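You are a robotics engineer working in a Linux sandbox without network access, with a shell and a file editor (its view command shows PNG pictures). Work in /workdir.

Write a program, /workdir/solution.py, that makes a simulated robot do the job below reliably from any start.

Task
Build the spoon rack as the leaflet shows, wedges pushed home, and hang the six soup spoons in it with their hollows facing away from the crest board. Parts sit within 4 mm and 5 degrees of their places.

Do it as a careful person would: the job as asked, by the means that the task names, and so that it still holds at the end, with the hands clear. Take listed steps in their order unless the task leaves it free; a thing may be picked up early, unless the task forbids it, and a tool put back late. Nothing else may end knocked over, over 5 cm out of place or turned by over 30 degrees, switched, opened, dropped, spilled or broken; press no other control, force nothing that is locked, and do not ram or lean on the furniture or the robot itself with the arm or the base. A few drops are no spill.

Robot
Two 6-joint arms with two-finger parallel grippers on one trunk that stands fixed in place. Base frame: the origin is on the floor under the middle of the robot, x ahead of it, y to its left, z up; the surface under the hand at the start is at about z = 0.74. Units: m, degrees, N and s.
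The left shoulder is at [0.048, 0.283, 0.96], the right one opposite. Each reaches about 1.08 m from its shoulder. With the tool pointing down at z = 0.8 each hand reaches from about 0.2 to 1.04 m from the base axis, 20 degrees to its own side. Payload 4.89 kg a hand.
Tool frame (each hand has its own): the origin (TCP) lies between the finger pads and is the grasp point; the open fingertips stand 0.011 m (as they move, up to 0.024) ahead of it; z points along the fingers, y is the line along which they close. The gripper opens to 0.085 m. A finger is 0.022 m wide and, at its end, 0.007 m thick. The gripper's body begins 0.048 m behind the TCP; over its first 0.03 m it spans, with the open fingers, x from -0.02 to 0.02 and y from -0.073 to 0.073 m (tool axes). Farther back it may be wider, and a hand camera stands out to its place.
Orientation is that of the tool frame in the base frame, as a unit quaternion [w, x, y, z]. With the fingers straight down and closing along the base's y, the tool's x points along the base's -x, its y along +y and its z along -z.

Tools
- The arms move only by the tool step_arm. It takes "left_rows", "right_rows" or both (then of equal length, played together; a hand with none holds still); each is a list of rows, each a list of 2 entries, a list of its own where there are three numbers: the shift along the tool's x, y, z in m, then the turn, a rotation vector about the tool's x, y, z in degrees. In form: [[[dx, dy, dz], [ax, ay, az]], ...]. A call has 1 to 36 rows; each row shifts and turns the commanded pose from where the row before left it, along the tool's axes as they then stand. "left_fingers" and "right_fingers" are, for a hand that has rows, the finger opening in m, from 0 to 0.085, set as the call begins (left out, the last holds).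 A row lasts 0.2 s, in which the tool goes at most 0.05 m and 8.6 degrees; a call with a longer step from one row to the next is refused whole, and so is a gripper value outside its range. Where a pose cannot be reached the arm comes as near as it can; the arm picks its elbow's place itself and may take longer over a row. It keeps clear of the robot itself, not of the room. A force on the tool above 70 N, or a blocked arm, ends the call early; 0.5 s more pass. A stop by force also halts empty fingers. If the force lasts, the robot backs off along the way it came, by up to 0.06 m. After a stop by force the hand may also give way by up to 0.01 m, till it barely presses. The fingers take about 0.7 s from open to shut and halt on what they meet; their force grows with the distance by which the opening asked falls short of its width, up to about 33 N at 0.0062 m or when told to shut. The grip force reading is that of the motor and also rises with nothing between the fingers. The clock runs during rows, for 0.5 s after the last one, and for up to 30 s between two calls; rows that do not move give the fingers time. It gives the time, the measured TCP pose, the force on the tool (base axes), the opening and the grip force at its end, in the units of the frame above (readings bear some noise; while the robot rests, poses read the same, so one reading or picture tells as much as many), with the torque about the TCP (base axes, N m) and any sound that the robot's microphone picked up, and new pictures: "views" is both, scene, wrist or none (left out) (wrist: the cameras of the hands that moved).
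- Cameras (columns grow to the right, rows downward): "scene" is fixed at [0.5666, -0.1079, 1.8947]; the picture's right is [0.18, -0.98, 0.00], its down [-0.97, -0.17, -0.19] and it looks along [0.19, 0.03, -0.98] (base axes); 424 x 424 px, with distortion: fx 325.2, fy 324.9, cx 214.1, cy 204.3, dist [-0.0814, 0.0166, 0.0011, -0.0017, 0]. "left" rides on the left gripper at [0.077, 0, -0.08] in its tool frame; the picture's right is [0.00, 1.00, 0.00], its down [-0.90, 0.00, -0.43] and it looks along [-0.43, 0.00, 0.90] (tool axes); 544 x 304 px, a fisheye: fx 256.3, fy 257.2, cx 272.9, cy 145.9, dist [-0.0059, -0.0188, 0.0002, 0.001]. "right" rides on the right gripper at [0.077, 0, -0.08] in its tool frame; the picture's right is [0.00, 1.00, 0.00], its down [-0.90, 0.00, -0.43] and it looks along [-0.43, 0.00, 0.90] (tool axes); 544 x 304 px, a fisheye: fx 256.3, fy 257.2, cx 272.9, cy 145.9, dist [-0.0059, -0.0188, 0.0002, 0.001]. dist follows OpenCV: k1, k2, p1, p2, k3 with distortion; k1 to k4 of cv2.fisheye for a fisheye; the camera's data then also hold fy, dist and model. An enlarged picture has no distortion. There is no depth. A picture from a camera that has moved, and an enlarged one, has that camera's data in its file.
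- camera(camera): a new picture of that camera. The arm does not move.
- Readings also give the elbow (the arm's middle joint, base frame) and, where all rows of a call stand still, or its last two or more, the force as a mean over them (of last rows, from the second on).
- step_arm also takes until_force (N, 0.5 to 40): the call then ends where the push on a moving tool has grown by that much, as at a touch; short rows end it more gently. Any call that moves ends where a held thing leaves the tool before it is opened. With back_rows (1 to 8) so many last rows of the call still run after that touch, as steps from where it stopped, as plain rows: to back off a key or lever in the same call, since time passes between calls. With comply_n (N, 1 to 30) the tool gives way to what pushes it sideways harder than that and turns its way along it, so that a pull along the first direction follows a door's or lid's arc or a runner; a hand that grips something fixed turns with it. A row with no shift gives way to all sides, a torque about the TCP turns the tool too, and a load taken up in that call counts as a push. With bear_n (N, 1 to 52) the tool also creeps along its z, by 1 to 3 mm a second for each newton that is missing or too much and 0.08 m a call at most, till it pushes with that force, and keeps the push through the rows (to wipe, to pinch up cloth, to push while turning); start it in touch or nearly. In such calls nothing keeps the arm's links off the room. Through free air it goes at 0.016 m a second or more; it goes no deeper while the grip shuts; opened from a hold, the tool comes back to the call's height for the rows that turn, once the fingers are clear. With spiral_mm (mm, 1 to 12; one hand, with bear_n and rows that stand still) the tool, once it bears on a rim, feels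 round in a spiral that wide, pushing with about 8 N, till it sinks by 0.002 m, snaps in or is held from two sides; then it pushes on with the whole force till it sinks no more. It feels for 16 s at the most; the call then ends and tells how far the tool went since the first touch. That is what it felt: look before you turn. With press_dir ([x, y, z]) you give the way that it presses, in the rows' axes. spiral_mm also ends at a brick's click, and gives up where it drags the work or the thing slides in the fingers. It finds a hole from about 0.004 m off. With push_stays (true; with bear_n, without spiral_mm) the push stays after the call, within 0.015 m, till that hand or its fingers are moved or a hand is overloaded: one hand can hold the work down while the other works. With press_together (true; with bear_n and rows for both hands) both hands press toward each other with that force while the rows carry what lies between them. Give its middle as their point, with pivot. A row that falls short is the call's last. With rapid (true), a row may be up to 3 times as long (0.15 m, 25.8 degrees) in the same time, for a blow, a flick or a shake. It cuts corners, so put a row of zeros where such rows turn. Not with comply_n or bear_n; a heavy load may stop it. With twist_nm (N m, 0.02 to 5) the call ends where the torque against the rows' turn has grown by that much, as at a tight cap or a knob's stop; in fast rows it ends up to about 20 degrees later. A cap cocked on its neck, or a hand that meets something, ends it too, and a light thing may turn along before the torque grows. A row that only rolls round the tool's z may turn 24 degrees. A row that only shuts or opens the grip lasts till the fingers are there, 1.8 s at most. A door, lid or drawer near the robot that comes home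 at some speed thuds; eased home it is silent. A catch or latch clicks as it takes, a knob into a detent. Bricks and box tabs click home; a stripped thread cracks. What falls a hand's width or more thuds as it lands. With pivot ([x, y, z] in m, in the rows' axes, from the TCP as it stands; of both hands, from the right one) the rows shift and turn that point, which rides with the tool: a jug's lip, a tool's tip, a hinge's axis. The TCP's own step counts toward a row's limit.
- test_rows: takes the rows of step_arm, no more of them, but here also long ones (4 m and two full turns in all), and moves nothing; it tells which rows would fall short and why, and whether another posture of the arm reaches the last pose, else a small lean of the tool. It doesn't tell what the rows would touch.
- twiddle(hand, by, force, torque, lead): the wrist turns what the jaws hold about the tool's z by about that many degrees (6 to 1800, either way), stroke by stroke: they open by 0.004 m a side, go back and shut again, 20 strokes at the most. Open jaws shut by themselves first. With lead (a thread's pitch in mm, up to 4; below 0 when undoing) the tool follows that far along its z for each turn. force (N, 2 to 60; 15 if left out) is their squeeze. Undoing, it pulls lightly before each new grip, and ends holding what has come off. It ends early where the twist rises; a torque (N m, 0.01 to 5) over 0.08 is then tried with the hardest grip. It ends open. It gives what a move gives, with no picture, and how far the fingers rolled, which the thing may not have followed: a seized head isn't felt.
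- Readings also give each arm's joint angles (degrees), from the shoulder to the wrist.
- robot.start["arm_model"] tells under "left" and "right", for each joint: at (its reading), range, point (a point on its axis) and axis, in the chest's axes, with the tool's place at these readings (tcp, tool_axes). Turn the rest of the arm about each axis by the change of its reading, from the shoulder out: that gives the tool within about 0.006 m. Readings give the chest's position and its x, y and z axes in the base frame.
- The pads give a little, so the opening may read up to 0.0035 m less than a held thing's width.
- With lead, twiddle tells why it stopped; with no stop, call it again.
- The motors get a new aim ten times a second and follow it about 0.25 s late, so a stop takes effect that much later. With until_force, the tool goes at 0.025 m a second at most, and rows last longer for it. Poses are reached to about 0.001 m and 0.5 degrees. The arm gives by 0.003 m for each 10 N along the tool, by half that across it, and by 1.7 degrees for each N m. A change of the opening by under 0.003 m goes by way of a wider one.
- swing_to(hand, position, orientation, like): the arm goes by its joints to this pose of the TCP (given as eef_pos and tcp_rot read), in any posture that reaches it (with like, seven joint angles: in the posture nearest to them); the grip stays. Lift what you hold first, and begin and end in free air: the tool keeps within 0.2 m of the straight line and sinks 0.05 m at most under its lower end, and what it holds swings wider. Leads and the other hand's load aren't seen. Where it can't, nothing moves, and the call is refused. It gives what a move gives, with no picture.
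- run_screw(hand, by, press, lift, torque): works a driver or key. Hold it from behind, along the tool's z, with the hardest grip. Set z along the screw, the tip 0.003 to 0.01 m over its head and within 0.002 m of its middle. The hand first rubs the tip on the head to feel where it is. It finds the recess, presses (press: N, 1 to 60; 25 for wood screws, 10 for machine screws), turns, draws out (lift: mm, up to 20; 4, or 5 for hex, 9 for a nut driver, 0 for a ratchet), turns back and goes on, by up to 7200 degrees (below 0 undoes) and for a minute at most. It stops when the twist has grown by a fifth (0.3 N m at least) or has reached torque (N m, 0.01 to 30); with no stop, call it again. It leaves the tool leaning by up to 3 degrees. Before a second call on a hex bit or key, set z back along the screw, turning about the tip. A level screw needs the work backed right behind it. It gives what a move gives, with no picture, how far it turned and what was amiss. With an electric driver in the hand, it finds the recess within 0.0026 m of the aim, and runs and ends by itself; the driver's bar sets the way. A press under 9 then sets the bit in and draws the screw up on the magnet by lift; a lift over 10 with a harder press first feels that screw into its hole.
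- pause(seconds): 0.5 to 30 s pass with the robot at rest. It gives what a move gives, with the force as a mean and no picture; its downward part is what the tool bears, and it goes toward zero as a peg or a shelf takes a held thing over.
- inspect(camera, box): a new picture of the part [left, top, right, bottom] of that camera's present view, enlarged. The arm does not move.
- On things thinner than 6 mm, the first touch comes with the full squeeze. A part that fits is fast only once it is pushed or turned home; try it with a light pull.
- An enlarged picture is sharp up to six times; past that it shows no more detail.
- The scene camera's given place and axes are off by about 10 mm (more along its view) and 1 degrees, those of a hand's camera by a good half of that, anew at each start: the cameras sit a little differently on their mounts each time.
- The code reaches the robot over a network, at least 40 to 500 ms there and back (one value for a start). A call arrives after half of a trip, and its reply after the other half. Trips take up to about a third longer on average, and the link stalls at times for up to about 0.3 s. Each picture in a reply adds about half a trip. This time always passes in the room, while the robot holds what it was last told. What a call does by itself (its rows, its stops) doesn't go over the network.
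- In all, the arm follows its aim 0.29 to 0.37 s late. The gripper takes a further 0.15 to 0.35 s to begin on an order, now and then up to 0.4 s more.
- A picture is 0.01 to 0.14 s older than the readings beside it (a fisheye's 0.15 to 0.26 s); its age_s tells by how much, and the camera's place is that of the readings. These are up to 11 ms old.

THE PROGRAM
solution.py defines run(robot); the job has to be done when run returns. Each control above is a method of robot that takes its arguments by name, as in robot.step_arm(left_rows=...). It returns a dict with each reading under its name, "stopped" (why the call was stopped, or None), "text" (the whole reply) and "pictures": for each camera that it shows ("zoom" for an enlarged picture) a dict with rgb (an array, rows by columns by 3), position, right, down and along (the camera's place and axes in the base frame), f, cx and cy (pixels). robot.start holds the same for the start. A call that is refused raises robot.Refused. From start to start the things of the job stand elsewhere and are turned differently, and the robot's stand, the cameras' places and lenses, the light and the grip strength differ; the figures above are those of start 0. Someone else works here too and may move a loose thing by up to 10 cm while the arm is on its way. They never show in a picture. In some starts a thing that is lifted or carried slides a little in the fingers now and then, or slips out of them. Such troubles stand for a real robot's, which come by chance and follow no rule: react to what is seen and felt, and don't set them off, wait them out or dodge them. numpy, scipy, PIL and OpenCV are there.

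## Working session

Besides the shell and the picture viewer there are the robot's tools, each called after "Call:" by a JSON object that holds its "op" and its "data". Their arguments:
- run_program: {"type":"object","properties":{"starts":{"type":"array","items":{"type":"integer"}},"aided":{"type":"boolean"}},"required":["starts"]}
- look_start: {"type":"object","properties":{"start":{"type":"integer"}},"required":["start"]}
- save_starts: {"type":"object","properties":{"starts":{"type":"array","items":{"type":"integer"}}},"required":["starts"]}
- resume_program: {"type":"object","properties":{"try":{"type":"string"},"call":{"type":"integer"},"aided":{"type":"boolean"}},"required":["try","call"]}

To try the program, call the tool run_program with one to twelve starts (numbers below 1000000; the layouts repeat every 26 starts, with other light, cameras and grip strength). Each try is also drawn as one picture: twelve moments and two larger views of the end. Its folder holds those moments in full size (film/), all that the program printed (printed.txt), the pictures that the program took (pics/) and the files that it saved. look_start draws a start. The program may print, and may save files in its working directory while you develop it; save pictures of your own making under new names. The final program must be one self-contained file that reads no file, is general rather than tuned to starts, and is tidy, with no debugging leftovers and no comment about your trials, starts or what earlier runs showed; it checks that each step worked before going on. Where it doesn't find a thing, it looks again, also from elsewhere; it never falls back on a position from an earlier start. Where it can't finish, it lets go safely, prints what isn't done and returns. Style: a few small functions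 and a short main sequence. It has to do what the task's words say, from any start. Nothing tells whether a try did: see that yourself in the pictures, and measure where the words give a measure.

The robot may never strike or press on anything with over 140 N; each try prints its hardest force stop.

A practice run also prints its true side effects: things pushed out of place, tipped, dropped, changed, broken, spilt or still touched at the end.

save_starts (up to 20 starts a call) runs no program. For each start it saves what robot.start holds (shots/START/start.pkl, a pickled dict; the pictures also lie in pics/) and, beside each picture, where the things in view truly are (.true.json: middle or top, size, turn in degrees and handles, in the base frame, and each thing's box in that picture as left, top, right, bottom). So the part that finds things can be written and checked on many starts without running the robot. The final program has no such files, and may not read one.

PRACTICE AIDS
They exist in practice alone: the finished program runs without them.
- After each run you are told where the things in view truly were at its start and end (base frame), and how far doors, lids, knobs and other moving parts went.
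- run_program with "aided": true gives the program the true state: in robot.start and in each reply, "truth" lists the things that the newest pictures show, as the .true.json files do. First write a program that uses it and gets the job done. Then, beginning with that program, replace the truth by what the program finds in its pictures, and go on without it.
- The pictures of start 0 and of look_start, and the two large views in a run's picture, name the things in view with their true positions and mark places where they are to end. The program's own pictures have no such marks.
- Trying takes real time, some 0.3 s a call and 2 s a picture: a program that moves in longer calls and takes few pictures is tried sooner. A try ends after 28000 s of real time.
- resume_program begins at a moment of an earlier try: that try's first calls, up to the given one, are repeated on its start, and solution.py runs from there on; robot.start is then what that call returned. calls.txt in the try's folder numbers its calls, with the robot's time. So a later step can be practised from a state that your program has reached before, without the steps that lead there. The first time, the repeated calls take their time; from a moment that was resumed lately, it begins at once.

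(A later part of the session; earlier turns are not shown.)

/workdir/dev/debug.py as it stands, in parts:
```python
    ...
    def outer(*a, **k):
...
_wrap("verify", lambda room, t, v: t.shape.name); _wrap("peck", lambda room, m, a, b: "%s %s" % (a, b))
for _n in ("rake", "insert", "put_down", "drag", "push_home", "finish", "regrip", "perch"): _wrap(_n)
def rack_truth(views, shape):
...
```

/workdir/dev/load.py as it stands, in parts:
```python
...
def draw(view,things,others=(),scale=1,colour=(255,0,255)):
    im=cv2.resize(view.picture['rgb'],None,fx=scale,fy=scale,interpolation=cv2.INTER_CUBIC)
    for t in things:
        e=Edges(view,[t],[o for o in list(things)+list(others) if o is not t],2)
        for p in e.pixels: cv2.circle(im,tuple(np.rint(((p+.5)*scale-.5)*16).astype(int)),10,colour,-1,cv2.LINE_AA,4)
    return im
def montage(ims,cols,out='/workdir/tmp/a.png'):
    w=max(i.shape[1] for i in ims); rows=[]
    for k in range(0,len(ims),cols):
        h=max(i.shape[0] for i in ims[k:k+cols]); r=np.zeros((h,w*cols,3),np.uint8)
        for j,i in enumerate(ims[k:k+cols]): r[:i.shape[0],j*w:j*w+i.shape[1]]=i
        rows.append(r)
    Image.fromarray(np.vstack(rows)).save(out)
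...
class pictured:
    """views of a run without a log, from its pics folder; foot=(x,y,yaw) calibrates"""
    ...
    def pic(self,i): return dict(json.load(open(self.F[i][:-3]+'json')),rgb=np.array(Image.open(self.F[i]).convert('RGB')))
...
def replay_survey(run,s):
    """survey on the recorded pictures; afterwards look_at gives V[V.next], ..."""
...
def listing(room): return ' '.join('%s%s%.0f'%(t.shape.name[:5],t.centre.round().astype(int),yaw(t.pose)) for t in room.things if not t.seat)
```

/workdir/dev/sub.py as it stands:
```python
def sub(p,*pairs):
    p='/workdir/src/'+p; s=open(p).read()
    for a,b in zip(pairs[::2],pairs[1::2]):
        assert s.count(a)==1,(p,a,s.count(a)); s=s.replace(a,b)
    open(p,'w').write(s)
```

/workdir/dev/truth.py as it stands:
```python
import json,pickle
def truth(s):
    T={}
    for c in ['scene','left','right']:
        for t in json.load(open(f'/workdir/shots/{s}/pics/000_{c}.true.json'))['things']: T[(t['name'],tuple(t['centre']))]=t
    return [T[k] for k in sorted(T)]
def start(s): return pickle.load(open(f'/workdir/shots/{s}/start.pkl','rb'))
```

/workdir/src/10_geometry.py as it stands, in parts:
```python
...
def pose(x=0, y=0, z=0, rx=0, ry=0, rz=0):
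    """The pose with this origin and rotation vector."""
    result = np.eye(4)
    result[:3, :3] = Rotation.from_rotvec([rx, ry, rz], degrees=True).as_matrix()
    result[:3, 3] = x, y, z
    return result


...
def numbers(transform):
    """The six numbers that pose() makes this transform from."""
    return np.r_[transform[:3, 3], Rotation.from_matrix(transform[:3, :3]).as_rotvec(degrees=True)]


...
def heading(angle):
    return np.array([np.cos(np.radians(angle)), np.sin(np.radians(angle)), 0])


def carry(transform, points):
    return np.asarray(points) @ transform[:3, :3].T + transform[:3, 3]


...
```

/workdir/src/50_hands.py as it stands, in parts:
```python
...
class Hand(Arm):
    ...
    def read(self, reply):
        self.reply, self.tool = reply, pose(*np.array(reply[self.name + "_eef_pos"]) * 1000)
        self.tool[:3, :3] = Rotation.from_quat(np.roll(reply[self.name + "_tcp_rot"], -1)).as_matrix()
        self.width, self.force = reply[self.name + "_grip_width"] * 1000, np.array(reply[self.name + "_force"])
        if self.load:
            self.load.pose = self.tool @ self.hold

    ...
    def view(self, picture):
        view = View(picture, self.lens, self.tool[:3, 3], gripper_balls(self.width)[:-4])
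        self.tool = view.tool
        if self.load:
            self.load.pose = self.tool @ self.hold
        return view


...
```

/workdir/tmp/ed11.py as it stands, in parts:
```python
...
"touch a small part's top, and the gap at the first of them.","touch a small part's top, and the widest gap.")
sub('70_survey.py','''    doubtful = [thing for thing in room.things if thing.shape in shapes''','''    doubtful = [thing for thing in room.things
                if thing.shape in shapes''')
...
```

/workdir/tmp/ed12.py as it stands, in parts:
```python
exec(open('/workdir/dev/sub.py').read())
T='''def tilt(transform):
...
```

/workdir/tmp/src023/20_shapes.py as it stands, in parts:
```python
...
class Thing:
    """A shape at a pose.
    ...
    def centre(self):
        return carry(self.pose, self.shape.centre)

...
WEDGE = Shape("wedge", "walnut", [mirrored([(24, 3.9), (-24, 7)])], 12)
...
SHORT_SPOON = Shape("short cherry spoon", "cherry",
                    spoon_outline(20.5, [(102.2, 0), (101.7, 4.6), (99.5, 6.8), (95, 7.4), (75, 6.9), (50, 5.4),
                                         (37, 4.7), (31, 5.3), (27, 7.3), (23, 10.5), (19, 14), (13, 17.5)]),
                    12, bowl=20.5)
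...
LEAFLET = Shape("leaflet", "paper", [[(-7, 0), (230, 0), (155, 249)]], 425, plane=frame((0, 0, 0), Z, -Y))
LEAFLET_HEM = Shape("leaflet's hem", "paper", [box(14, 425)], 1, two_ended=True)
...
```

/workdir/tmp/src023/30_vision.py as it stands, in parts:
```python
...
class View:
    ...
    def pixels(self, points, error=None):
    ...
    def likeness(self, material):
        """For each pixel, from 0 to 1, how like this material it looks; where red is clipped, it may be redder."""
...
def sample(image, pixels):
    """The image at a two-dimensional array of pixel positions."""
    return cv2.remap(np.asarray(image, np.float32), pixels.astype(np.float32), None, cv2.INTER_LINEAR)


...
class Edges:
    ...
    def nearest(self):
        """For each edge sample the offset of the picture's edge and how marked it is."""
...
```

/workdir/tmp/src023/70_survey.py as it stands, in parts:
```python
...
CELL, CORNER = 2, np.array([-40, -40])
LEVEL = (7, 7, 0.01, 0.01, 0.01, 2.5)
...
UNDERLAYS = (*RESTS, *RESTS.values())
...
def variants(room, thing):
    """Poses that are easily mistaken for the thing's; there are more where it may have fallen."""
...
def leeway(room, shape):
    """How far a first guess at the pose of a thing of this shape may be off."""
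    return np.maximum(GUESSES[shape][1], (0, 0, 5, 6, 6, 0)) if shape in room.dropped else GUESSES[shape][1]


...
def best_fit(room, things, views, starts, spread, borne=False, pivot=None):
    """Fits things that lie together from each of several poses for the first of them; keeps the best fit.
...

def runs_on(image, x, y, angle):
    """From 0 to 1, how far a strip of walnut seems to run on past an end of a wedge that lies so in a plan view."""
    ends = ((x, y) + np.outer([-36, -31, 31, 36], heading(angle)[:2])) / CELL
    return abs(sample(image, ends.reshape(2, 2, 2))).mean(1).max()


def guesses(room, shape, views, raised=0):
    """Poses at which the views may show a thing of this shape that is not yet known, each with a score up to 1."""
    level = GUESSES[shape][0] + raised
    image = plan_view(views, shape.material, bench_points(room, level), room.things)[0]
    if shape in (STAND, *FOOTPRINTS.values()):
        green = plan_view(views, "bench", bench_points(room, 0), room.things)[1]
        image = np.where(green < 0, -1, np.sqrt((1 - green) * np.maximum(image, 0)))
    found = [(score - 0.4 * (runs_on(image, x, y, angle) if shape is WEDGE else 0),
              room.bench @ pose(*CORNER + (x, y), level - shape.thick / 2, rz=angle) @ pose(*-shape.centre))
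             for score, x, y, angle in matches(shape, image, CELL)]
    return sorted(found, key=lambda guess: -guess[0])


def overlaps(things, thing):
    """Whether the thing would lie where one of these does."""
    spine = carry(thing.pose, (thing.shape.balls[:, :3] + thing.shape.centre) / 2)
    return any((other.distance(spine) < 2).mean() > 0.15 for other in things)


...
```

```bash
cd /workdir; cat src/60_plans.py src/55_views.py; head -12 dev/load.py; cat tmp/u1.py tmp/u2.py
```

```text
# ---------------------------------------------------------------- how to hold a part and where to put it

class Grip:
    """A way to hold a part: the fingers come from above and close along the part's axis "across" at a spot.

    With lying, the spot lies under the part and the fingertips stay just above it. Fingers that are twisted about z or
    banked about x turn the part as they shut, so that the tool's pose in the part's frame goes from pose to hold.
    A rough grip only serves to move a part aside.
    """

    def __init__(self, spot, across, width, spare, lean, sign, twist, bank, lying, rough, cost):
        along, (cosine, sine, _), middle = np.cross(across, Z), heading(lean), np.array(spot) * (1, 1, 0)
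        z = along * sine - Z * cosine
        tip = along * 13 * sine * abs(sine) + Z * (1 + 11 * abs(sine)) if lying else 13 * z
        self.hold = frame(spot + tip - z * fingertip(width), sign * across, z)
        self.pose = pose(*middle, rz=twist) @ pose(rx=bank) @ pose(*-middle) @ self.hold
        self.width, self.bank, self.rough = width, bank, rough
        self.opening = min(width / heading(twist)[0] + 24 * abs(np.tan(np.radians(twist))) + spare, 85)
        self.cost = cost + (lean / 57) ** 2 + (twist / 25) ** 2 + (bank / 16) ** 2 + rough


def grips(spots, across, width, spare, leans, twists=(0,), banks=(0,), lying=True, rough=False, far=np.inf):
    """All grips at these spots; a spot costs more the farther it is from the first, 1 at the distance far."""
    return [Grip(spot, across, width, spare, *angles, lying, rough, (norm(np.subtract(spot, spots[0])) / far) ** 2)
            for spot, *angles in itertools.product(spots, leans, (1, -1), twists, banks)]


def rough_grips(*places):
    """Rough grips across a part that lies along x: for each x, the width there and the most bank.

    Where the part stands off the bench, the fingertips had better reach down past it.
    """
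    found = []
    for x, width, most in places:
        spots = [(x, 0, z) for z in ((-10.5, -6, -3.5) if most else (-6,))]
        found += grips(spots[:2], Y, width, 12, ROUGH_LEANS, (0, -25, 25, -45, 45, -57, 57), rough=True, far=4.5)
        found += grips(spots, Y, width, 9, range(-48, 49, 16), (0, -25, 25), range(-most, most + 1, 12), rough=True,
                       far=4.5) if most else []
    return found


def overturned(shape, candidates):
    """These grips, for a part that lies overturned."""
    for grip in candidates:
        grip.pose, grip.hold = inv(OVERTURNED[shape][0]) @ [grip.pose, grip.hold]
    return candidates


class Grips:
    """Those of some grips that clear the part itself, with their numbers as arrays.

    bulks holds the balls that fill each gripper, open and as its fingertips come together.
    """

    def __init__(self, shape, candidates):
        self.each = []
        for grip in candidates:
            balls = placed(grip.pose, gripper_balls(grip.opening))
            if (Thing(shape, pose()).distance(balls[:, :3]) - balls[:, 3]).min() > (0.5 if shape is FOOT else 2):
                self.each.append(grip)
        self.poses, self.holds, self.costs, self.banks, self.rough = (
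            np.array([getattr(grip, name) for grip in self.each]) for name in ("pose", "hold", "cost", "bank", "rough"))
        openings = np.transpose([np.linspace(grip.opening, grip.width + 2, 3) for grip in self.each])
        opened, *closing = np.array([[gripper_balls(opening) for opening in stage] for stage in openings])
        self.bulks = np.hstack([opened] + [balls[:, balls[0, :, 3] < 4] for balls in closing])


LEANS, ROUGH_LEANS = range(-70, 71, 10), (-60, -52, -45, -40, -33, -24, -12, 0, 12, 24, 33, 40, 45, 52, 60)
GRIPS = {shape: Grips(shape, candidates) for shape, candidates in (
    (FOOT, grips([(x, 0, -7) for x in (-115.15, 115.15)], X, 19.7, 4.8, (-16, -8, 0, 8, 16))),
    (SIDE, grips([(0, 14.5, 132), (0, -2, 124), (0, -34, 76)], X, 10, 24, LEANS, lying=False, far=90)),
    (SHELF, grips([(x, 0, -6) for x in (0, -22, 22, -45, 45, -70, 70)], Y, 44, 14, LEANS, far=60)
     + grips([(x, 0, z) for z in (-6, -2) for x in (0, -45, 45)], Y, 44, 14,
             range(-48, 49, 16), (0,), range(-36, 37, 12), rough=True, far=60)),
    (CREST, grips([(x, 0, z - abs(x) / 8) for z in (54, 70) for x in (0, -20, 20, -40, 40, -60, 60, -80, 80)], Y, 8, 24,
                  LEANS, lying=False, far=60)),
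    (WEDGE, grips([(-20, 0, -5)], Y, 13, 16, range(0, 51, 10)) + rough_grips((-12, 13, 0), (12, 10, 0))
     + grips([(0, 0, -6)], X, 48, 14, ROUGH_LEANS, range(-24, 25, 8), rough=True)
     + overturned(WEDGE, grips([(0, 0, -6)], X, 48, 14, ROUGH_LEANS, (0, -16, 16), rough=True)
                  + rough_grips((-12, 12, 0)))),
    (LONG_SPOON, grips([(46, 0, -6)], Y, 25, 16, range(-10, 41, 10))
     + rough_grips((44, 25, 12), (72, 18, 24), (100, 15, 24), (130, 16, 24))
     + overturned(LONG_SPOON, rough_grips((44, 25, 0), (130, 16, 0)))),
    (SHORT_SPOON, grips([(33, 0, -6)], Y, 25, 14, range(-10, 41, 10))
     + rough_grips((34, 24, 12), (60, 17, 24), (88, 15, 24))
     + overturned(SHORT_SPOON, rough_grips((34, 24, 0), (88, 15, 0)))))}
# Tool poses at which the lowest corner of the shut fingertips is at the origin.
TOUCHES = np.array([pose(rz=angle) @ pose(ry=180 + lean) @ pose(11 * np.sign(lean), 0, -fingertip(0))
                    for angle in range(0, 360, 6) for lean in np.outer((10, 25, *range(32, 57, 3)), (1, -1)).ravel()])
# Shifts along the fingers' pads and across them, to either side, at which a part feels for its opening.
PECKS = {SIDE: [(0, 0.8), (2.5, 0), (0, 1.6), (5, 0), (0, 2.4)], WEDGE: [(0, 1.4), (0, 2.8)],
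         SHELF: [(0.8, 0), (1.6, 0), (0, 1.8), (2.4, 0)], CREST: [(1.8, 0), (0, 1.4), (3.6, 0), (0, 2.8), (5.4, 0)],
         **dict.fromkeys(SPOONS, [(2.5, 0), (5, 0), (0, 2.2), (7.5, 0)])}


class Seat:
    """A place in the rack: the part's pose there, and the direction it comes from.

    The part enters its opening the distance mouth before that pose, and is pushed on with this force till it is short
    of it. There the fingers open by spare. A wedge comes with its tip dipped, so that it can be set on the shelf.
    """

    def __init__(self, name, shape, where, out, mouth, short=0, force=10, spare=10):
        self.name, self.shape, self.pose, self.out, self.depth = name, shape, where, out, mouth - short
        self.release = shifted(where, out * short) @ pose(24, 0, -6, ry=6 * (shape is WEDGE)) @ pose(-24, 0, 6)
        self.force, self.spare, self.beyond = force, spare, 0 if short else 5
        self.stage = out * (self.depth + 28) + Z * 12 * (shape is WEDGE)
        self.pecks = [(0, 0)] + [np.multiply(sign, shifts) for shifts in PECKS[shape] for sign in (1, -1)]


def hanging(x, y, z):
    return frame((x, y - 1, z), X, -Y)


SEATS = ([Seat("a side", SIDE, pose(x), Z, 20) for x in (SPAN, -SPAN)]
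         + [Seat("the lower shelf", SHELF, pose(0, LOW_Y, 94), Z, 35),
            Seat("the upper shelf", SHELF, pose(0, HIGH_Y, 144), Z, 35)]
         + [Seat("a wedge", WEDGE, pose(end * 98.5, y, z, rz=90 + 90 * end), end * X, 30.5, 14.5, 3)
            for y, z in ((LOW_Y, 106), (HIGH_Y, 156)) for end in (1, -1)]
         + [Seat("the crest board", CREST, pose(0, CREST_Y, 150), Z, 40)]
         + [Seat(name, shape, hanging(x, y, z), Z, mouth, short, 3, spare)
            for name, shape, y, z, mouth in (("a long spoon", LONG_SPOON, HIGH_Y, 205, 92),
                                             ("a short spoon", SHORT_SPOON, LOW_Y, 138.5, 64))
            for x, short, spare in ((55, 20, 21), (-55, 20, 21), (0, 11, 15))])


def strains(room, things, shape, tools, lift, wanted=True):
    """How hard it is to come to these tool poses (by place and grip) and to lift a part off there.

    The costs are given by place, hand and grip, and are infinite for what is impossible or not wanted.
    """
    costs = np.full((len(tools), 2, tools.shape[1]), np.inf)
    for index, hand in enumerate(room.hands):
        place, grip = np.nonzero(np.broadcast_to(wanted, costs.shape)[:, index] & hand.lens.calibrated)
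        tool = tools[place, grip]
        joints = hand.joints(np.stack([tool, shifted(tool, 4 * Z), tool @ pose(z=-BACK), shifted(tool, lift)], 1))
        slack = hand.slack(joints).min(-1)
        place, grip, joints, slack = (array[slack > 0] for array in (place, grip, joints, slack))
        gaps = hand.clearance(joints, GRIPS[shape].bulks[grip, None], things)
        cost = (np.maximum(20 - slack, 0) / 10) ** 2 + np.maximum((0, 5, 15, 15) - gaps, 0) @ (0, 0.5, 0.1, 0.1)
        costs[place, index, grip] = np.where((gaps > (0.2, 1.5, 6, 6)).all(1), cost, np.inf)
    return costs


def taking(room, things, thing):
    """The cost of taking a thing up from among these things, by hand and grip; a bank may only offset its roll."""
    known, others = GRIPS[thing.shape], [other for other in things if other is not thing]
    held = np.array([[hand.load is thing and grip is hand.grasp for grip in known.each] for hand in room.hands])
    if held.any():
        return np.where(held, 0, np.inf)
    tools, rolled = thing.pose @ known.poses, roll(thing.pose)
    tried = sum(8 * np.exp(-remoteness(tools, miss) / 40) for miss in room.misses)
    wanted = abs(known.banks + rolled) + abs(known.banks) < abs(rolled) + 8
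    return known.costs + tried + strains(room, others, thing.shape, tools[None], LIFT, wanted)[0]


def seating(room, things, seat, site, wanted=True):
    """The cost of putting a part in its seat with the foot at this site, by the part's turn, hand and grip."""
    known = GRIPS[seat.shape]
    tools = np.array([site @ seat.release @ turn @ known.holds for turn in seat.shape.turns])
    return strains(room, things, seat.shape, tools, site[:3, :3] @ seat.stage, wanted & ~known.rough)


def floor_plan(room, things, clutter=True):
    """The distance on the bench to these things, and to the clutter and the edges of the working area."""
    taken = room.layers[-1][0].values < 0
    taken[:-CORNER[1] // CELL] = taken[:, :-CORNER[0] // CELL] = taken[-1] = taken[:, -1] = True
    taken = np.uint8(taken & clutter)
    for thing in things:
        outline = (carry(inv(room.bench) @ thing.pose, thing.shape.balls[:, :3])[:, :2] - CORNER) / CELL
        cv2.fillConvexPoly(taken, cv2.convexHull(np.int32(np.rint(outline))), 1)
    return Field(taken > 0, CORNER, CELL)


def floor_gaps(room, plan, shape, places):
    """The least distance in a floor plan for a part at each of these places."""
    local, points = inv(room.bench) @ places, [*shape.balls[::2, :3], shape.centre]
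    return functools.reduce(np.minimum, (plan(local[..., :2, :3] @ point + local[..., :2, 3]) for point in points))


def free_spots(room, things, shape):
    """Poses at which a part can lie on the bench, and a cost for each that has little room around it."""
    draws = np.random.default_rng(0).uniform((55, 60, 0), (420, room.length, 360), (6000, 3))
    spots = np.array([room.bench @ pose(x, y, shape.thick / 2, rz=angle) for x, y, angle in draws])
    gaps = floor_gaps(room, floor_plan(room, things), shape, spots)
    chosen = np.argsort(np.maximum(18 - gaps, 0), kind="stable")[:np.clip((gaps > 18).sum(), 150, 700)]
    return spots[chosen], np.interp(gaps[chosen], (8, 18, 36), (8, 2.25, 0), np.inf)


class Move:
    """A thing, the hand and the grip for it, and where it is to go: into a seat with a turn, or else to a spot."""

    def __init__(self, room, thing, costs, targets, seat=None):
        target, hand, grip = np.unravel_index(costs.argmin(), costs.shape)
        self.cost, self.thing, self.seat, self.target = costs.min(), thing, seat, targets[target]
        self.hand, self.grip = room.hands[hand], GRIPS[thing.shape].each[grip]


def direct_move(room, thing, seat):
    take = taking(room, room.things, thing) + (np.inf if thing.awry else 0)
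    put = seating(room, room.without(thing), seat, room.rack[0].pose, np.isfinite(take))
    way = remoteness(room.rack[0].pose @ seat.pose @ thing.shape.turns, thing.pose, 0) / 200
    return Move(room, thing, take + put + (way - way.min())[:, None, None], thing.shape.turns, seat)


def relay_move(room, seat, things, thing):
    """A move to a free spot among these things from which the part can best go on to the seat.

    An overturned part is turned back on the way, or else is brought to where that can be done.
    """
    known, site, others = GRIPS[thing.shape], things[0].pose, [other for other in things if other is not thing]
    take, (spots, cramped) = taking(room, room.things, thing), free_spots(room, things, thing.shape)

    def reaching(places, tools, costs):
        handy = np.isfinite(costs) & (costs <= np.sort(costs)[..., 11:12])
        return costs + strains(room, others, thing.shape, places[:, None] @ tools, LIFT, handy)

    def relay(places, costs, onward):
        astray = 20 + norm(places[:, :3, 3] - carry(site, -200 * Y), axis=1) / 50
        later = 2 + cramped + remoteness(places, thing.pose) / 500 + np.minimum(onward.min((1, 2)), astray)
        return Move(room, thing, reaching(shifted(places, 4.5 * Z), known.holds, costs) + later[:, None, None], places)

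    seated = reaching(spots, known.poses, known.costs + seating(room, others, seat, site).min(0))
    if abs(roll(thing.origin if thing in room.loads() else thing.pose)) < 65 or thing.shape not in OVERTURNED:
        return relay(spots, take, seated)
    lying, drop = OVERTURNED[thing.shape]
    unfit = np.where(np.maximum(lying @ known.holds, drop @ known.holds)[:, 2, 2] < -0.2, 0, np.inf)
    move = relay(spots @ drop, take + unfit, seated)
    if np.isinf(move.cost):
        move = relay(spots @ lying, take, reaching(spots @ lying, known.poses, known.costs + unfit))
    return move


def best_move(room, seat, *parts):
    """The easiest move that brings one of the parts into the seat or nearer to it; it may be impossible."""
    later = room.things + [Thing(seat.shape, room.rack[0].pose @ seat.pose)]
    now = {thing: min(taking(room, room.things, thing).min(), 20) for thing in parts}
    urgency = {thing: min(taking(room, later, thing).min(), 20) - now[thing]
               - norm(thing.centre - later[-1].centre) / 200 for thing in parts}
    moves = [direct_move(room, thing, seat) for thing in parts]
    if min(move.cost for move in moves) > 4 and seat.shape in LOOSE:
        thing = min(parts, key=now.get)
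        moves.append(relay_move(room, seat, room.things, thing))
        moves[-1].cost += 3 * thing.relays
    return min(moves, key=lambda move: move.cost - urgency[move.thing])


def touches(things, thing, hand):
    """The roomiest tool poses at which the shut fingertips touch a small part's top, and the widest gap."""
    spots = carry(thing.pose, np.outer((0, 50, 85) if thing.shape.bowl else (0, 18, -18), X)) + 8 * Z
    tools = np.concatenate([shifted(TOUCHES, spot) for spot in spots])
    gaps = hand.clearance(hand.joints(tools), gripper_balls(0), things)
    gaps = np.minimum(gaps, hand.slack(hand.joints(tools)) + 3)
    return tools[np.argsort(-gaps)[:40]], gaps.max()


def rakes(room, thing):
    """Ways to draw a small part along with the shut fingertips on its top: the cost, hand, tool pose and shift."""
    others = room.without(thing)
    for hand in room.working():
        tools, gap = touches(others, thing, hand)
        for shift in (heading(angle) * far for angle in range(0, 360, 30) for far in (18, 36, 70) if gap > 2):
            way = np.array([pose(*shift * share) for share in np.linspace(0, 1, 8)])
            swept = room.clearance(placed(shifted(way @ thing.pose, 5 * Z), thing.shape.balls), hand, others)
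            joints = hand.joints(np.array([pose(z=20), way[0], way[4], way[-1]])[:, None] @ tools)
            gaps = np.minimum(hand.clearance(joints, gripper_balls(0), others), hand.slack(joints) + 3).min(0)
            if swept.min() > min(swept[0], 4) - 1 and gaps.max() > 2:
                after = Thing(thing.shape, way[-1] @ thing.pose)
                cost = min(taking(room, others, after).min(), 30) + norm(after.centre[:2]) / 50 + norm(shift) / 10
                yield cost + 30 / gaps.max(), hand, tools[gaps.argmax()], shift


def facing(room, where):
    """The foot's pose, end for end if need be, such that the rack will face the front of the bench."""
    return max((where @ turn for turn in FOOT.turns), key=lambda site: site[:3, 1] @ room.bench[:3, 0])


def built(site, count=len(SEATS)):
    """The foot at a site and so many parts in their seats."""
    return [Thing(FOOT, site)] + [Thing(seat.shape, site @ seat.pose) for seat in SEATS[:count]]


def site_cost(room, site, takes, waiting):
    """How hard it is to build the rack at this site and to take up the waiting parts from beside it.

    takes gives the cost of taking up the sides and the crest.
    """
    around, total = [thing for thing in room.things if thing.shape in (STAND, LEAFLET, CREST)], 0
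    for index, seat in sorted(enumerate(SEATS), key=lambda entry: entry[1].shape is not CREST):
        take = takes.get(seat.shape, GRIPS[seat.shape].costs)
        total += (take + seating(room, built(site, index) + around, seat, site, take < take.min() + 5)).min() ** 2
        if np.isinf(total):
            return total
    for thing in waiting:
        things = built(site, 2 if thing.shape is SHELF else 4) + around
        take = min(taking(room, things, thing).min(), 16)
        if take == 16 and thing.shape is WEDGE:
            take = np.clip(12 - max(touches(things, thing, hand)[1] for hand in room.working()) / 2, 7, 16)
        total += take ** 2
    return total


class Drags:
    """The cheapest ways to drag the foot over the bench, on a grid of shifts and turns round its present pose."""

    def __init__(self, room):
        self.room, foot = room, room.rack[0]
        steps = np.meshgrid(np.arange(-168, 90, 8), np.arange(-200, 201, 10), np.arange(-124, 125, 4), indexing="ij")
        self.places = np.zeros(steps[0].shape + (4, 4)) + [pose(rz=angle) @ foot.pose for angle in steps[2][0, 0]]
        self.places[..., :3, 3] = foot.pose[:3, 3] + np.stack(steps[:2], -1) @ room.bench[:3, :2].T
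        start, small = (steps[0] == 0) & (steps[1] == 0) & (steps[2] == 0), small_things(room)
        gaps = floor_gaps(room, floor_plan(room, room.without(foot, *small)), FOOT, self.places)
        free = gaps >= min(gaps[start][0], 6)
        reached = np.zeros_like(free)
        for hand, grip in itertools.product(room.hands, GRIPS[FOOT].poses):
            reached[free & ~reached] = hand.slack(hand.joints(self.places[free & ~reached] @ grip)) > 4
        free &= reached
        tolls = np.where(free, 1 + np.maximum(16 - gaps, 0) / 4, np.inf)
        tolls[free] += 5 * (floor_gaps(room, floor_plan(room, small, False), FOOT, self.places[free]) < 8)
        self.costs, self.roomy = np.where(start, 0, np.inf), gaps > 9
        for _ in range(70):
            self.costs = np.minimum(self.costs, ndimage.minimum_filter(self.costs, 3) + tolls)

    def sites(self):
        """Cells with the foot pulled as near as it will come, at various turns and places along the bench."""
        cells = np.argwhere(np.isfinite(self.costs) & self.roomy)
        local = inv(self.room.bench) @ self.places[tuple(cells.T)]
        turns = np.degrees(np.arcsin(local[:, 0, 0] * np.sign(local[:, 1, 0])))
        order = np.argsort(local[:, 0, 3] + 0.3 * self.costs[tuple(cells.T)])
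        groups = np.rint(np.c_[turns / 4, local[:, 1, 3] / 20])[order]
        first = np.unique(groups, axis=0, return_index=True)[1]
        return [tuple(cell) for cell in cells[order[np.sort(first[abs(groups[first, 0]) < 12])]][:150]]

    def way(self, cell):
        """The foot's poses from the present one to that of a cell."""
        cells, costs = [np.array(cell)], np.pad(self.costs, 1, constant_values=np.inf)
        steps = np.array(sorted(itertools.product((-1, 0, 1), repeat=3), key=norm))
        while self.costs[tuple(cells[-1])] > 0:
            cells.append(cells[-1] + steps[np.argmin(costs[tuple((cells[-1] + 1 + steps).T)])])
        return self.places[tuple(np.array(cells[::-1]).T)]


def small_things(room):
    return [thing for thing in room.things if thing.shape in SMALL and not thing.seat]


def way_to_site(room):
    """The foot's poses on the way to a site where all seats can be reached; just one if it lies well."""
    takes = {shape: np.max([taking(room, room.things, thing) for thing in room.things if thing.shape is shape], 0)
             for shape in (SIDE, CREST)}
    waiting = [thing for thing in room.things
               if thing.shape is SHELF or thing.shape is WEDGE and np.isinf(taking(room, room.things, thing).min())]
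    present = site_cost(room, facing(room, room.rack[0].pose), takes, waiting)
    if present > 12:
        drags = Drags(room)
        costs = {cell: site_cost(room, facing(room, drags.places[cell]), takes, waiting) + drags.costs[cell] / 10
                 for cell in drags.sites()}
        cell = min(costs, key=costs.get, default=None)
        if cell and costs[cell] + 4 < present:
            return drags.way(cell)
    return room.rack[0].pose[None]
# ---------------------------------------------------------------- where to look from

def vantages(hand, target, distance, taken, wanted):
    """Free tool poses, with costs, whose camera faces the target and differs by wanted degrees from those taken."""
    ways = [Z] + [heading(a) * np.cos(up) + Z * np.sin(up)
                  for up in np.radians((72, 56, 40)) for a in range(0, 360, 30)]
    cameras = np.array([frame(target + way * distance, heading(spin + 7), -way)
                        for way in ways for spin in range(0, 360, 30)])
    tools = cameras @ inv(MOUNT)
    joints = hand.joints(tools)
    costs = norm((joints - hand.joints(hand.aim)) * (2, 1, 0.5, 0.7, 1, 0.5), axis=1) / 8 + 25 * (1 + cameras[:, 2, 2])
    for view in taken:
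        sideways = np.degrees(np.arccos(np.clip(cameras[:, :3, 2] @ unit(target - view.eye), -1, 1)))
        turned = np.degrees(Rotation.from_matrix(view.tool[:3, :3].T @ tools[:, :3, :3]).magnitude())
        costs += np.maximum(wanted - np.minimum(sideways, 45) - np.maximum(turned - 45, 0) * (wanted > 45), 0)
    for thing in hand.room.things:
        if thing is not hand.load and thing.distance(target) > 15:
            costs += 60 * np.repeat(thing.hides(target[None].repeat(len(ways), 0), cameras[::12, :3, 3]), 12)
    free = (hand.clearance(joints, hand.bulk()) > 18) & (hand.slack(joints) > 5)
    return [(cost, hand, tool) for cost, tool in zip(costs[free], tools[free])]


def look_at(hands, target, distance, taken=(), wanted=45):
    """A view of the target from about this distance, with the handiest of the hands."""
    for farther in (1, 1.4, 1.9):
        options = [option for hand in hands for option in vantages(hand, target, distance * farther, taken, wanted)]
        for _, hand, tool in sorted(options, key=lambda option: option[0])[:3]:
            poses = hand.route(tool)
            if poses:
                hand.go(tool, poses=poses)
                return hand.look()
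    raise Trouble("no place to look from")
import glob,sys
sys.path.insert(0,'/workdir/dev')
for _f in sorted(glob.glob('/workdir/src/*.py')): exec(compile(open(_f).read(),_f,'exec'))
from truth import *
from PIL import Image
import time
np.set_printoptions(precision=2,suppress=True,linewidth=170)
SH={'rack foot':FOOT,'rack side':SIDE,'rack shelf':SHELF,'wedge':WEDGE,'crest board':CREST,'short cherry soup spoon':SHORT_SPOON,'long ash soup spoon':LONG_SPOON}
def true_things(T):
    out=[]
    for t in T:
        s=SH[t['name']]; c=np.array(t['centre'])*1000
exec(open('/workdir/dev/load.py').read())
V=pictured('023_start140',(847,-42,-92)); print(V.calls[-60:])
sp=Thing(SHORT_SPOON,pose(930,-386,760,rz=230)@pose(*-SHORT_SPOON.centre))
ims=[]
for v in V[len(V)-48:]:
    p=v.pixels(sp.centre[None])[0]
    if 20<p[0]<520 and 10<p[1]<295 and norm(v.eye-sp.centre)<520 and len(ims)<12:
        L=v.likeness('cherry'); c=sample(v.colours,v.pixels(carry(sp.pose,[(0,0,0),(60,0,6),(90,0,6)]))[None])[0]
        print(v.index,v.hand,int(norm(v.eye-sp.centre)),c.ravel())
        for im in (v.picture['rgb'],np.uint8(np.dstack([L*255,L*255,v.usable*100]))): ims.append(cv2.resize(cv2.getRectSubPix(im,(140,110),tuple(p)),None,fx=2,fy=2))
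montage(ims,4)
exec(open('/workdir/dev/load.py').read())
room,V=replay_survey('023_start140',140); print(V.next,room.length,numbers(room.bench),listing(room))
B=built(pose(846,-41,762,rz=-92),14)
for t,seat in zip(B[1:],SEATS): t.seat=seat
room.things=B+[t for t in room.things if t.shape in (STAND,LEAFLET)]; room.rack=B
views=V[231:238]
for dropped in (0,1):
    if dropped: room.dropped.add(SHORT_SPOON)
    print([(round(s,2),numbers(w).round()) for s,w in guesses(room,SHORT_SPOON,views)[:5]])
    f=discover(room,SHORT_SPOON,views,1); print([numbers(t.pose) for t in f]); room.things=room.without(*f)
print([(i,V.calls[i]) for i in range(140,len(V),8)])
montage([cv2.resize(v.picture['rgb'],None,fx=.5,fy=.5) for v in V[146:186]],5)
```

```bash
cd /workdir; ls runs/ | tail -3; ls runs/023*; cat runs/023*/*141*/printed.txt; echo; cat runs/023*/*133*/printed.txt
```

```text
023_start139
023_start140
023_start141
runs/023_start130:
calls.txt
film
film.png
pics
printed.txt
solution.py

runs/023_start131:
calls.txt
film
film.png
pics
printed.txt
solution.py

runs/023_start132:
calls.txt
film
film.png
pics
printed.txt
solution.py

runs/023_start133:
calls.txt
film
film.png
pics
printed.txt
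solution.py

runs/023_start134:
calls.txt
film
film.png
pics
printed.txt
solution.py

runs/023_start135:
calls.txt
film
film.png
pics
printed.txt
solution.py

runs/023_start136:
calls.txt
film
film.png
pics
printed.txt
solution.py

runs/023_start137:
calls.txt
film
film.png
pics
printed.txt
solution.py

runs/023_start138:
calls.txt
film
film.png
pics
printed.txt
solution.py

runs/023_start139:
calls.txt
film
film.png
pics
printed.txt
solution.py

runs/023_start140:
calls.txt
film
film.png
pics
printed.txt
solution.py

runs/023_start141:
calls.txt
film
film.png
pics
printed.txt
solution.py
cat: 'runs/023*/*141*/printed.txt': No such file or directory
cat: 'runs/023*/*133*/printed.txt': No such file or directory
```

```bash
cd /workdir; export OMP_NUM_THREADS=1 OPENBLAS_NUM_THREADS=1; sed -i 's/, "perch"//' dev/debug.py; for s in 130 131 132 133 134 135 136 137 138 139 140 141; do echo "--- $s"; cat runs/023_start$s/printed.txt | cut -c1-160; done; nproc
cat > tmp/u3.py <<'E'
exec(open('/workdir/dev/load.py').read())
room,V=replay_survey('023_start140',140); print(V.next,room.length,numbers(room.bench),listing(room))
print([(h.name,h.lens.error,h.lens.bench) for h in room.hands])
views=V[2:9]
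room.things=[t for t in room.things if t.shape is not SHORT_SPOON and t.shape not in UNDERLAYS]
shape=SHORT_SPOON
ims=[]
for score,where in guesses(room,shape,views)[:4]:
    t=Thing(shape,where); near=nearest(views,t,3); fit=best_fit(room,[t],near,[where],leeway(room,shape))
    print(round(score,2),numbers(where).round(),round(fit.support,2),round(fit.seen),numbers(t.pose).round(),[v.index for v in near])
    for v in near:
        p=v.pixels(t.centre[None])[0]
        im=draw(v,[t],scale=3); ims.append(cv2.getRectSubPix(im,(260,260),tuple(p*3)))
    v=near[0]; p=v.pixels(t.centre[None])[0]; L=np.uint8(np.clip(v.likeness('cherry'),0,1)*254); ims.append(cv2.getRectSubPix(cv2.resize(np.dstack([L]*3),None,fx=3,fy=3),(260,260),tuple(p*3)))
    print(sample(v.colours,v.pixels(carry(t.pose,[(0,0,0),(10,0,0),(-10,0,0),(60,0,6),(90,0,6)]))[None])[0].ravel(), sample(v.picture['rgb'],v.pixels(carry(t.pose,[(0,0,0),(60,0,6),(90,0,6)]))[None])[0].ravel())
montage(ims,4)
E
python tmp/u3.py
```

```text
--- 130
the wedge is not where it was; looking again
the rack is built and the spoons hang in it
--- 131
the rack is built and the spoons hang in it
--- 132
the short cherry spoon slipped out of the right hand; looking again
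the rack is built and the spoons hang in it
--- 133
the shelf slipped out of the right hand; looking again
the long ash spoon has been moved; looking again
the fingers did not get hold of the long ash spoon; looking again
the long ash spoon slipped out of the right hand; looking again
no grip brings the long ash spoon nearer to its place; looking again
no grip brings the long ash spoon nearer to its place; looking again
no grip brings the long ash spoon nearer to its place; looking again
no grip brings the long ash spoon nearer to its place; looking again
no grip brings the long ash spoon nearer to its place; looking again
giving up: no grip brings the long ash spoon nearer to its place
not in the rack: a long spoon, a short spoon, a short spoon, a short spoon
--- 134
the wedge has turned in the fingers; looking again
the wedge slipped out of the right hand; looking again
the wedge is not where it was; looking again
the short cherry spoon slipped out of the right hand; looking again
the rack is built and the spoons hang in it
--- 135
the rack is built and the spoons hang in it
--- 136
the short cherry spoon is not where it was; looking again
the rack is built and the spoons hang in it
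--- 137
the fingers did not get hold of the foot; looking again
no grip brings the wedge nearer to its place; looking again
no grip brings the wedge nearer to its place; looking again
the wedge slipped out of the left hand; looking again
the short cherry spoon slipped out of the right hand; looking again
the rack is built and the spoons hang in it
--- 138
a wedge was not found; looking again
the rack is built and the spoons hang in it
--- 139
the fingers did not get hold of the short cherry spoon; looking again
no grip brings the short cherry spoon nearer to its place; looking again
no grip brings the short cherry spoon nearer to its place; looking again
the fingers did not get hold of the short cherry spoon; looking again
the rack is built and the spoons hang in it
--- 140
the wedge is not where it was; looking again
the fingers did not get hold of the short cherry spoon; looking again
a short spoon was not found; looking again
a short spoon was not found; looking again
a short spoon was not found; looking again
a short spoon was not found; looking again
a short spoon was not found; looking again
a short spoon was not found; looking again
a short spoon was not found; looking again
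a short spoon was not found; looking again
giving up: a short spoon was not found
not in the rack: a short spoon
--- 141
the wedge is not where it was; looking again
a wedge did not go in; looking again
the crest board is not where it was; looking again
no grip brings the crest board nearer to its place; looking again
the crest board is not where it was; looking again
the crest board is not where it was; looking again
the crest board may not be quite home
the short cherry spoon slipped out of the right hand; looking again
the crest board may not be quite home
the crest board may not be quite home
the rack is built and the spoons hang in it
1
20 1153 [ 590. -565.  740.    0.    0.    0.] foot[847 -41 751]88 stand[885 237 754]-86 side[887 237 852]-86 side[893 157 852]-86 crest[879 317 791]4 leafl[1167 -350  865]81 shelf[721  -2 763]93 shelf[648  13 762]91 long [ 685 -377  762]-1 long [ 709 -298  761]175 long [ 702 -529  754]-47 short[ 914 -226  762]-163 short[ 930 -493  751]-1 spoon[ 892 -327  743]95 rest'[ 892 -327  747]95 spoon[ 708 -375  743]85 rest'[ 708 -375  747]85 wedge[777 257 746]-126 wedge[682 285 746]135 wedge[888 430 746]50 wedge[680 212 747]140
[('left', array([-4.45, -4.24,  3.65,  0.27,  0.71,  0.46, -0.12]), array([-0.16, -0.07,  4.71], dtype=float32)), ('right', array([ 0.97,  0.77, 10.88,  0.19,  0.83, -0.2 , -0.3 ]), array([-0.17, -0.06,  4.81], dtype=float32))]
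0.81 [ 953. -216.  756.   -0.   -0. -164.] 0.87 99 [ 952. -214.  761.   -3.    0. -163.] [3, 5, 4]
[ 0.59 -0.35  0.12  0.59 -0.37  0.11  0.56 -0.26  0.11  0.54 -0.34  0.25  0.53 -0.33  0.29] [212.02 138.23  90.55 230.9  156.07 102.27 239.23 165.38 111.56]
0.72 [ 884. -489.  756.    0.    0.    0.] 0.88 113 [ 890. -493.  751.    2.    1.   -1.] [3, 4, 5]
[ 0.6  -0.37 -0.07  0.61 -0.37 -0.06  0.64 -0.39 -0.2   0.55 -0.34  0.08  0.55 -0.33  0.1 ] [179.77 115.71  75.33 197.25 131.88  86.75 204.05 137.35  91.84]
0.54 [ 951. -355.  756.   -0.   -0. -128.] 0.8 96 [ 955. -354.  763.    3.   -4. -130.] [3, 4, 5]
[ 0.6  -0.36  0.02  0.6  -0.38  0.06  0.66 -0.41 -0.16  0.55 -0.33  0.13  0.57 -0.38  0.08] [194.45 124.35  81.17 206.16 139.49  93.29 186.59 117.6   69.63]
0.45 [ 947. -218.  756.    0.    0.   28.] 0.6 106 [ 949. -215.  761.   -2.    1.   23.] [5, 3, 4]
[ 0.6  -0.38 -0.03  0.61 -0.37 -0.06  0.64 -0.44 -0.18  0.01  0.01 -0.34  0.19  0.04  0.47] [203.16 131.19  84.28  74.15  88.63  84.28 229.69 225.78 222.35]
```

View /workdir/tmp/a.png

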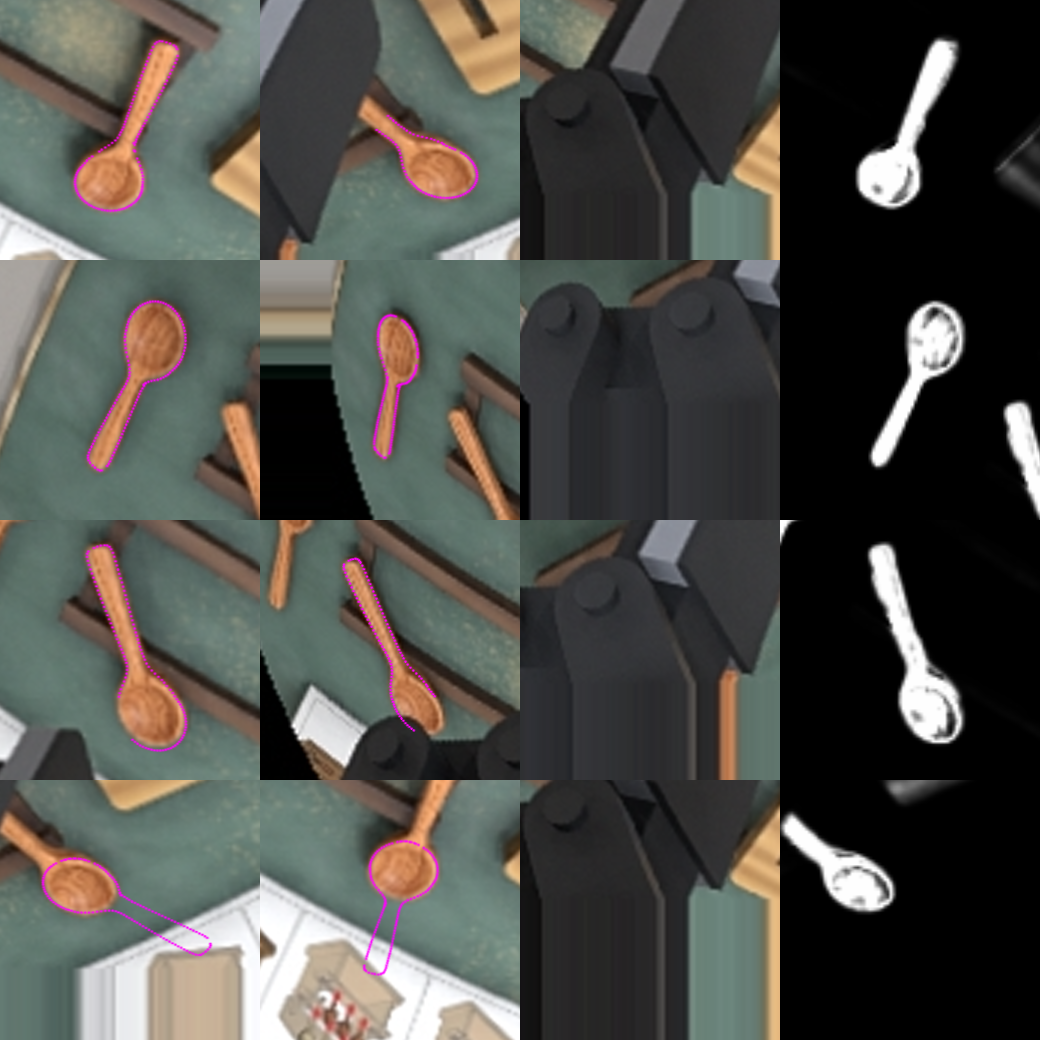

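```bash
cd /workdir; export OMP_NUM_THREADS=1 OPENBLAS_NUM_THREADS=1
cat > tmp/u4.py <<'E'
exec(open('/workdir/dev/load.py').read())
room,V=replay_survey('023_start140',140)
L=[t for t in room.things if t.shape is LEAFLET][0]; print(numbers(L.pose))
print(overlaps([L],Thing(SHORT_SPOON,pose(955,-354,763,3,-4,-130))))
room.things=room.rack+room.stock
views=V[2:9]
for score,where in guesses(room,LEAFLET_HEM,views)[:5]:
    t=Thing(LEAFLET,where); fit=best_fit(room,[t],nearest(views,t,1),variants(room,t),LEVEL); print(round(score,2),numbers(where).round(),round(fit.support,2),round(fit.seen),numbers(t.pose).round())
montage([draw(v,[L]) for v in V[2:8]],2)
E
python tmp/u4.py
```

```text
[1149.25 -459.68  740.5    -0.      0.     80.99]
True
0.41 [1042. -241.  740.    0.    0.    4.] 0.9 56 [1039. -240.  741.    0.    0.    3.]
0.37 [1036. -149.  740.    0.    0.    4.] 0.53 53 [1034. -137.  741.    0.    0.    3.]
0.37 [1038. -173.  740.    0.    0.    4.] 0.46 54 [1035. -166.  741.    0.    0.    3.]
0.37 [1040. -199.  740.    0.    0.    4.] 0.49 48 [1037. -190.  741.    0.    0.    3.]
0.36 [1136. -455.  740.    0.    0.   80.] 0.46 141 [1119. -453.  741.   -0.   -0.   80.]
```

View /workdir/tmp/a.png

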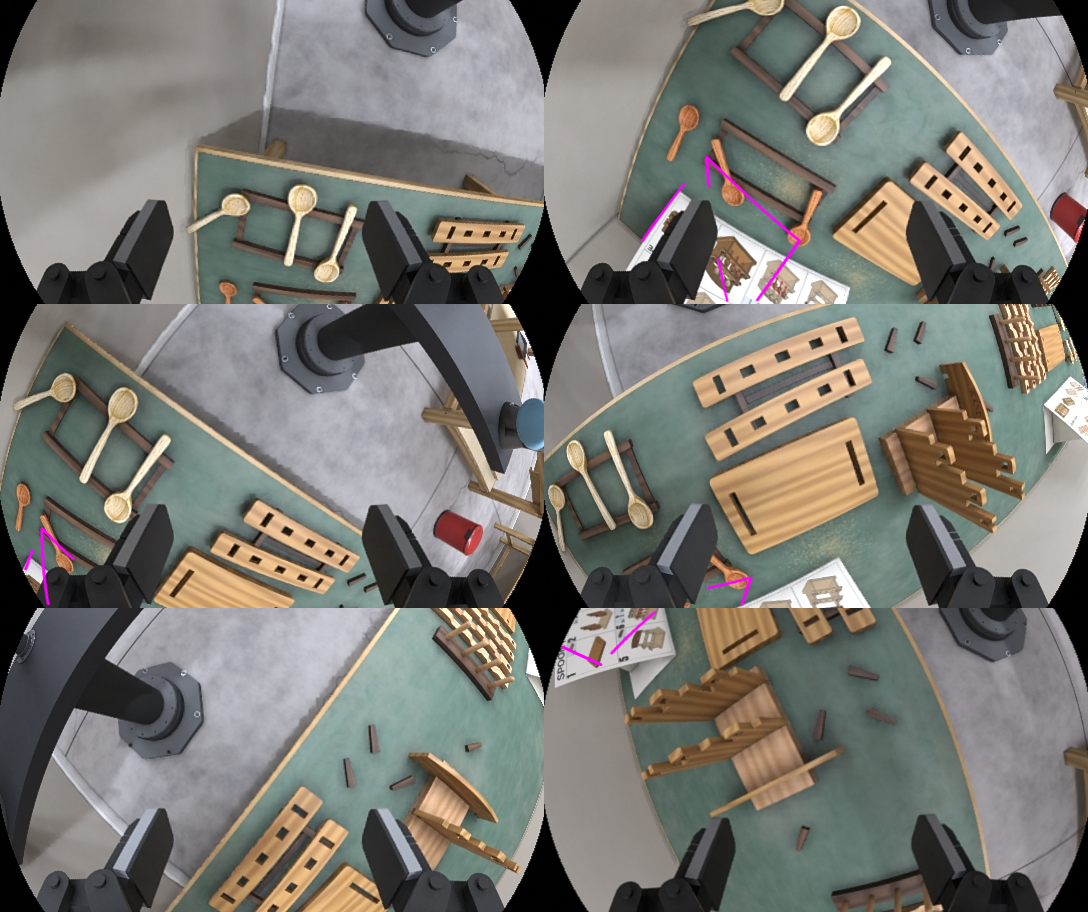

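```bash
cd /workdir; export OMP_NUM_THREADS=1 OPENBLAS_NUM_THREADS=1
cat > tmp/u5.py <<'E'
exec(open('/workdir/dev/load.py').read())
R={}
for f in sorted(glob.glob('/workdir/runs/0*/room.pkl')):
    run=f.split('/')[-2]; s=int(run.split('start')[1]); 
    if int(run[:3])<14: continue
    D=pickle.load(open(f,'rb'))
    for n,p in D['things']:
        if n=='leaflet': R.setdefault(s%26,[]).append('%s:%s'%(run[1:3],numbers(inv(D['bench'])@p)[[0,1,5]].round().astype(int)))
for k in sorted(R): print(k,' '.join(R[k]))
E
python tmp/u5.py; df -h /workdir | tail -1
```

```text
0 15:[434 223   5] 19:[434 219   4] 21:[433 220   6]
1 15:[405 370  -4] 19:[406 367  -2] 21:[407 371  -5]
2 19:[440 315   4] 21:[440 316   4]
3 18:[451 282   0] 19:[455 282   1] 20:[455 287   0] 21:[456 286   1] 22:[451 281   1]
4 17:[475 353   4] 19:[480 358   4] 22:[480 354   3]
5 15:[459 296  -8] 18:[459 295  -8] 19:[460 297  -8] 21:[461 291  -7]
6 18:[423 356  -1] 19:[424 357  -1] 22:[420 351  -1]
7 18:[436 321   0] 19:[436 322   0] 20:[440 317  -1] 22:[439 314   2]
8 20:[438 217   7] 22:[438 214   6]
9 17:[454 277  -6] 19:[452 274  -3] 21:[449 277  -6]
10 17:[443 323   4] 19:[447 324   4] 22:[448 329   3]
11 17:[456 295   9] 20:[457 305   9] 22:[457 300   9]
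12 17:[451 361 -11] 20:[444 358  -9] 22:[448 358  -9]
13 18:[450 334   7] 19:[451 336   7] 21:[451 336   7]
14 17:[455 276   4] 20:[458 273   1] 22:[668 288   1]
15 19:[456 223   7] 21:[437 217   7]
16 18:[425 339  -6] 21:[428 340  -4]
17 17:[464 305   4] 20:[470 311   4] 22:[468 306   4]
18 17:[466 266   3] 21:[466 264   2]
19 17:[457 252   6] 20:[458 254   7] 22:[463 260   7]
20 17:[419 351   4] 20:[591 104 -99] 22:[419 351   4]
21 17:[414 374   0] 20:[419 372  -2]
22 21:[402 285   4]
23 17:[459 274  -2] 20:[464 271  -2]
24 18:[444 258   4] 20:[448 253   3]
25 18:[418 218   4] 21:[420 213   7]
/dev/vda        252G  4.9G   77G   6% /
```

```bash
cd /workdir; export OMP_NUM_THREADS=1 OPENBLAS_NUM_THREADS=1
cat > tmp/e1.py <<'E'
exec(open('/workdir/dev/sub.py').read())
sub('70_survey.py','''def runs_on(image, x, y, angle):
    """From 0 to 1, how far a strip of walnut seems to run on past an end of a wedge that lies so in a plan view."""
    ends = ((x, y) + np.outer([-36, -31, 31, 36], heading(angle)[:2])) / CELL
    return abs(sample(image, ends.reshape(2, 2, 2))).mean(1).max()
''','''def doubt(shape, image, x, y, angle):
    """What speaks against a match in a plan view: walnut past a wedge's end, a leaflet sideways or off the bench."""
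    if shape is WEDGE:
        ends = ((x, y) + np.outer([-36, -31, 31, 36], heading(angle)[:2])) / CELL
        return 0.4 * abs(sample(image, ends.reshape(2, 2, 2))).mean(1).max()
    return shape is LEAFLET_HEM and (abs(heading(angle)[1]) > 0.6 or x > 620)
''','''score - 0.4 * (runs_on(image, x, y, angle) if shape is WEDGE else 0),''','''score - doubt(shape, image, x, y, angle),''')
E
python tmp/e1.py; head -5 runs/023_start141/calls.txt; wc -l runs/023_start141/calls.txt; ls runs/023_start141/pics | grep png | wc -l
cat > tmp/u6.py <<'E'
exec(open('/workdir/dev/load.py').read())
V=pictured('023_start141')
a,b=int(sys.argv[1]),int(sys.argv[2])
ims=[]
for i in range(a,b):
    im=cv2.resize(V.pic(i)['rgb'],None,fx=.45,fy=.45); cv2.putText(im,'%d #%d'%(i,V.calls[i]),(2,12),0,.45,(255,255,0),1); ims.append(im)
montage(ims,6)
E
python tmp/u6.py 130 190
```

```text
1 4.6 s step_arm
2 7.3 s step_arm
3 9.9 s step_arm
4 11.0 s step_arm
5 14.1 s step_arm
1035 runs/023_start141/calls.txt
304
```

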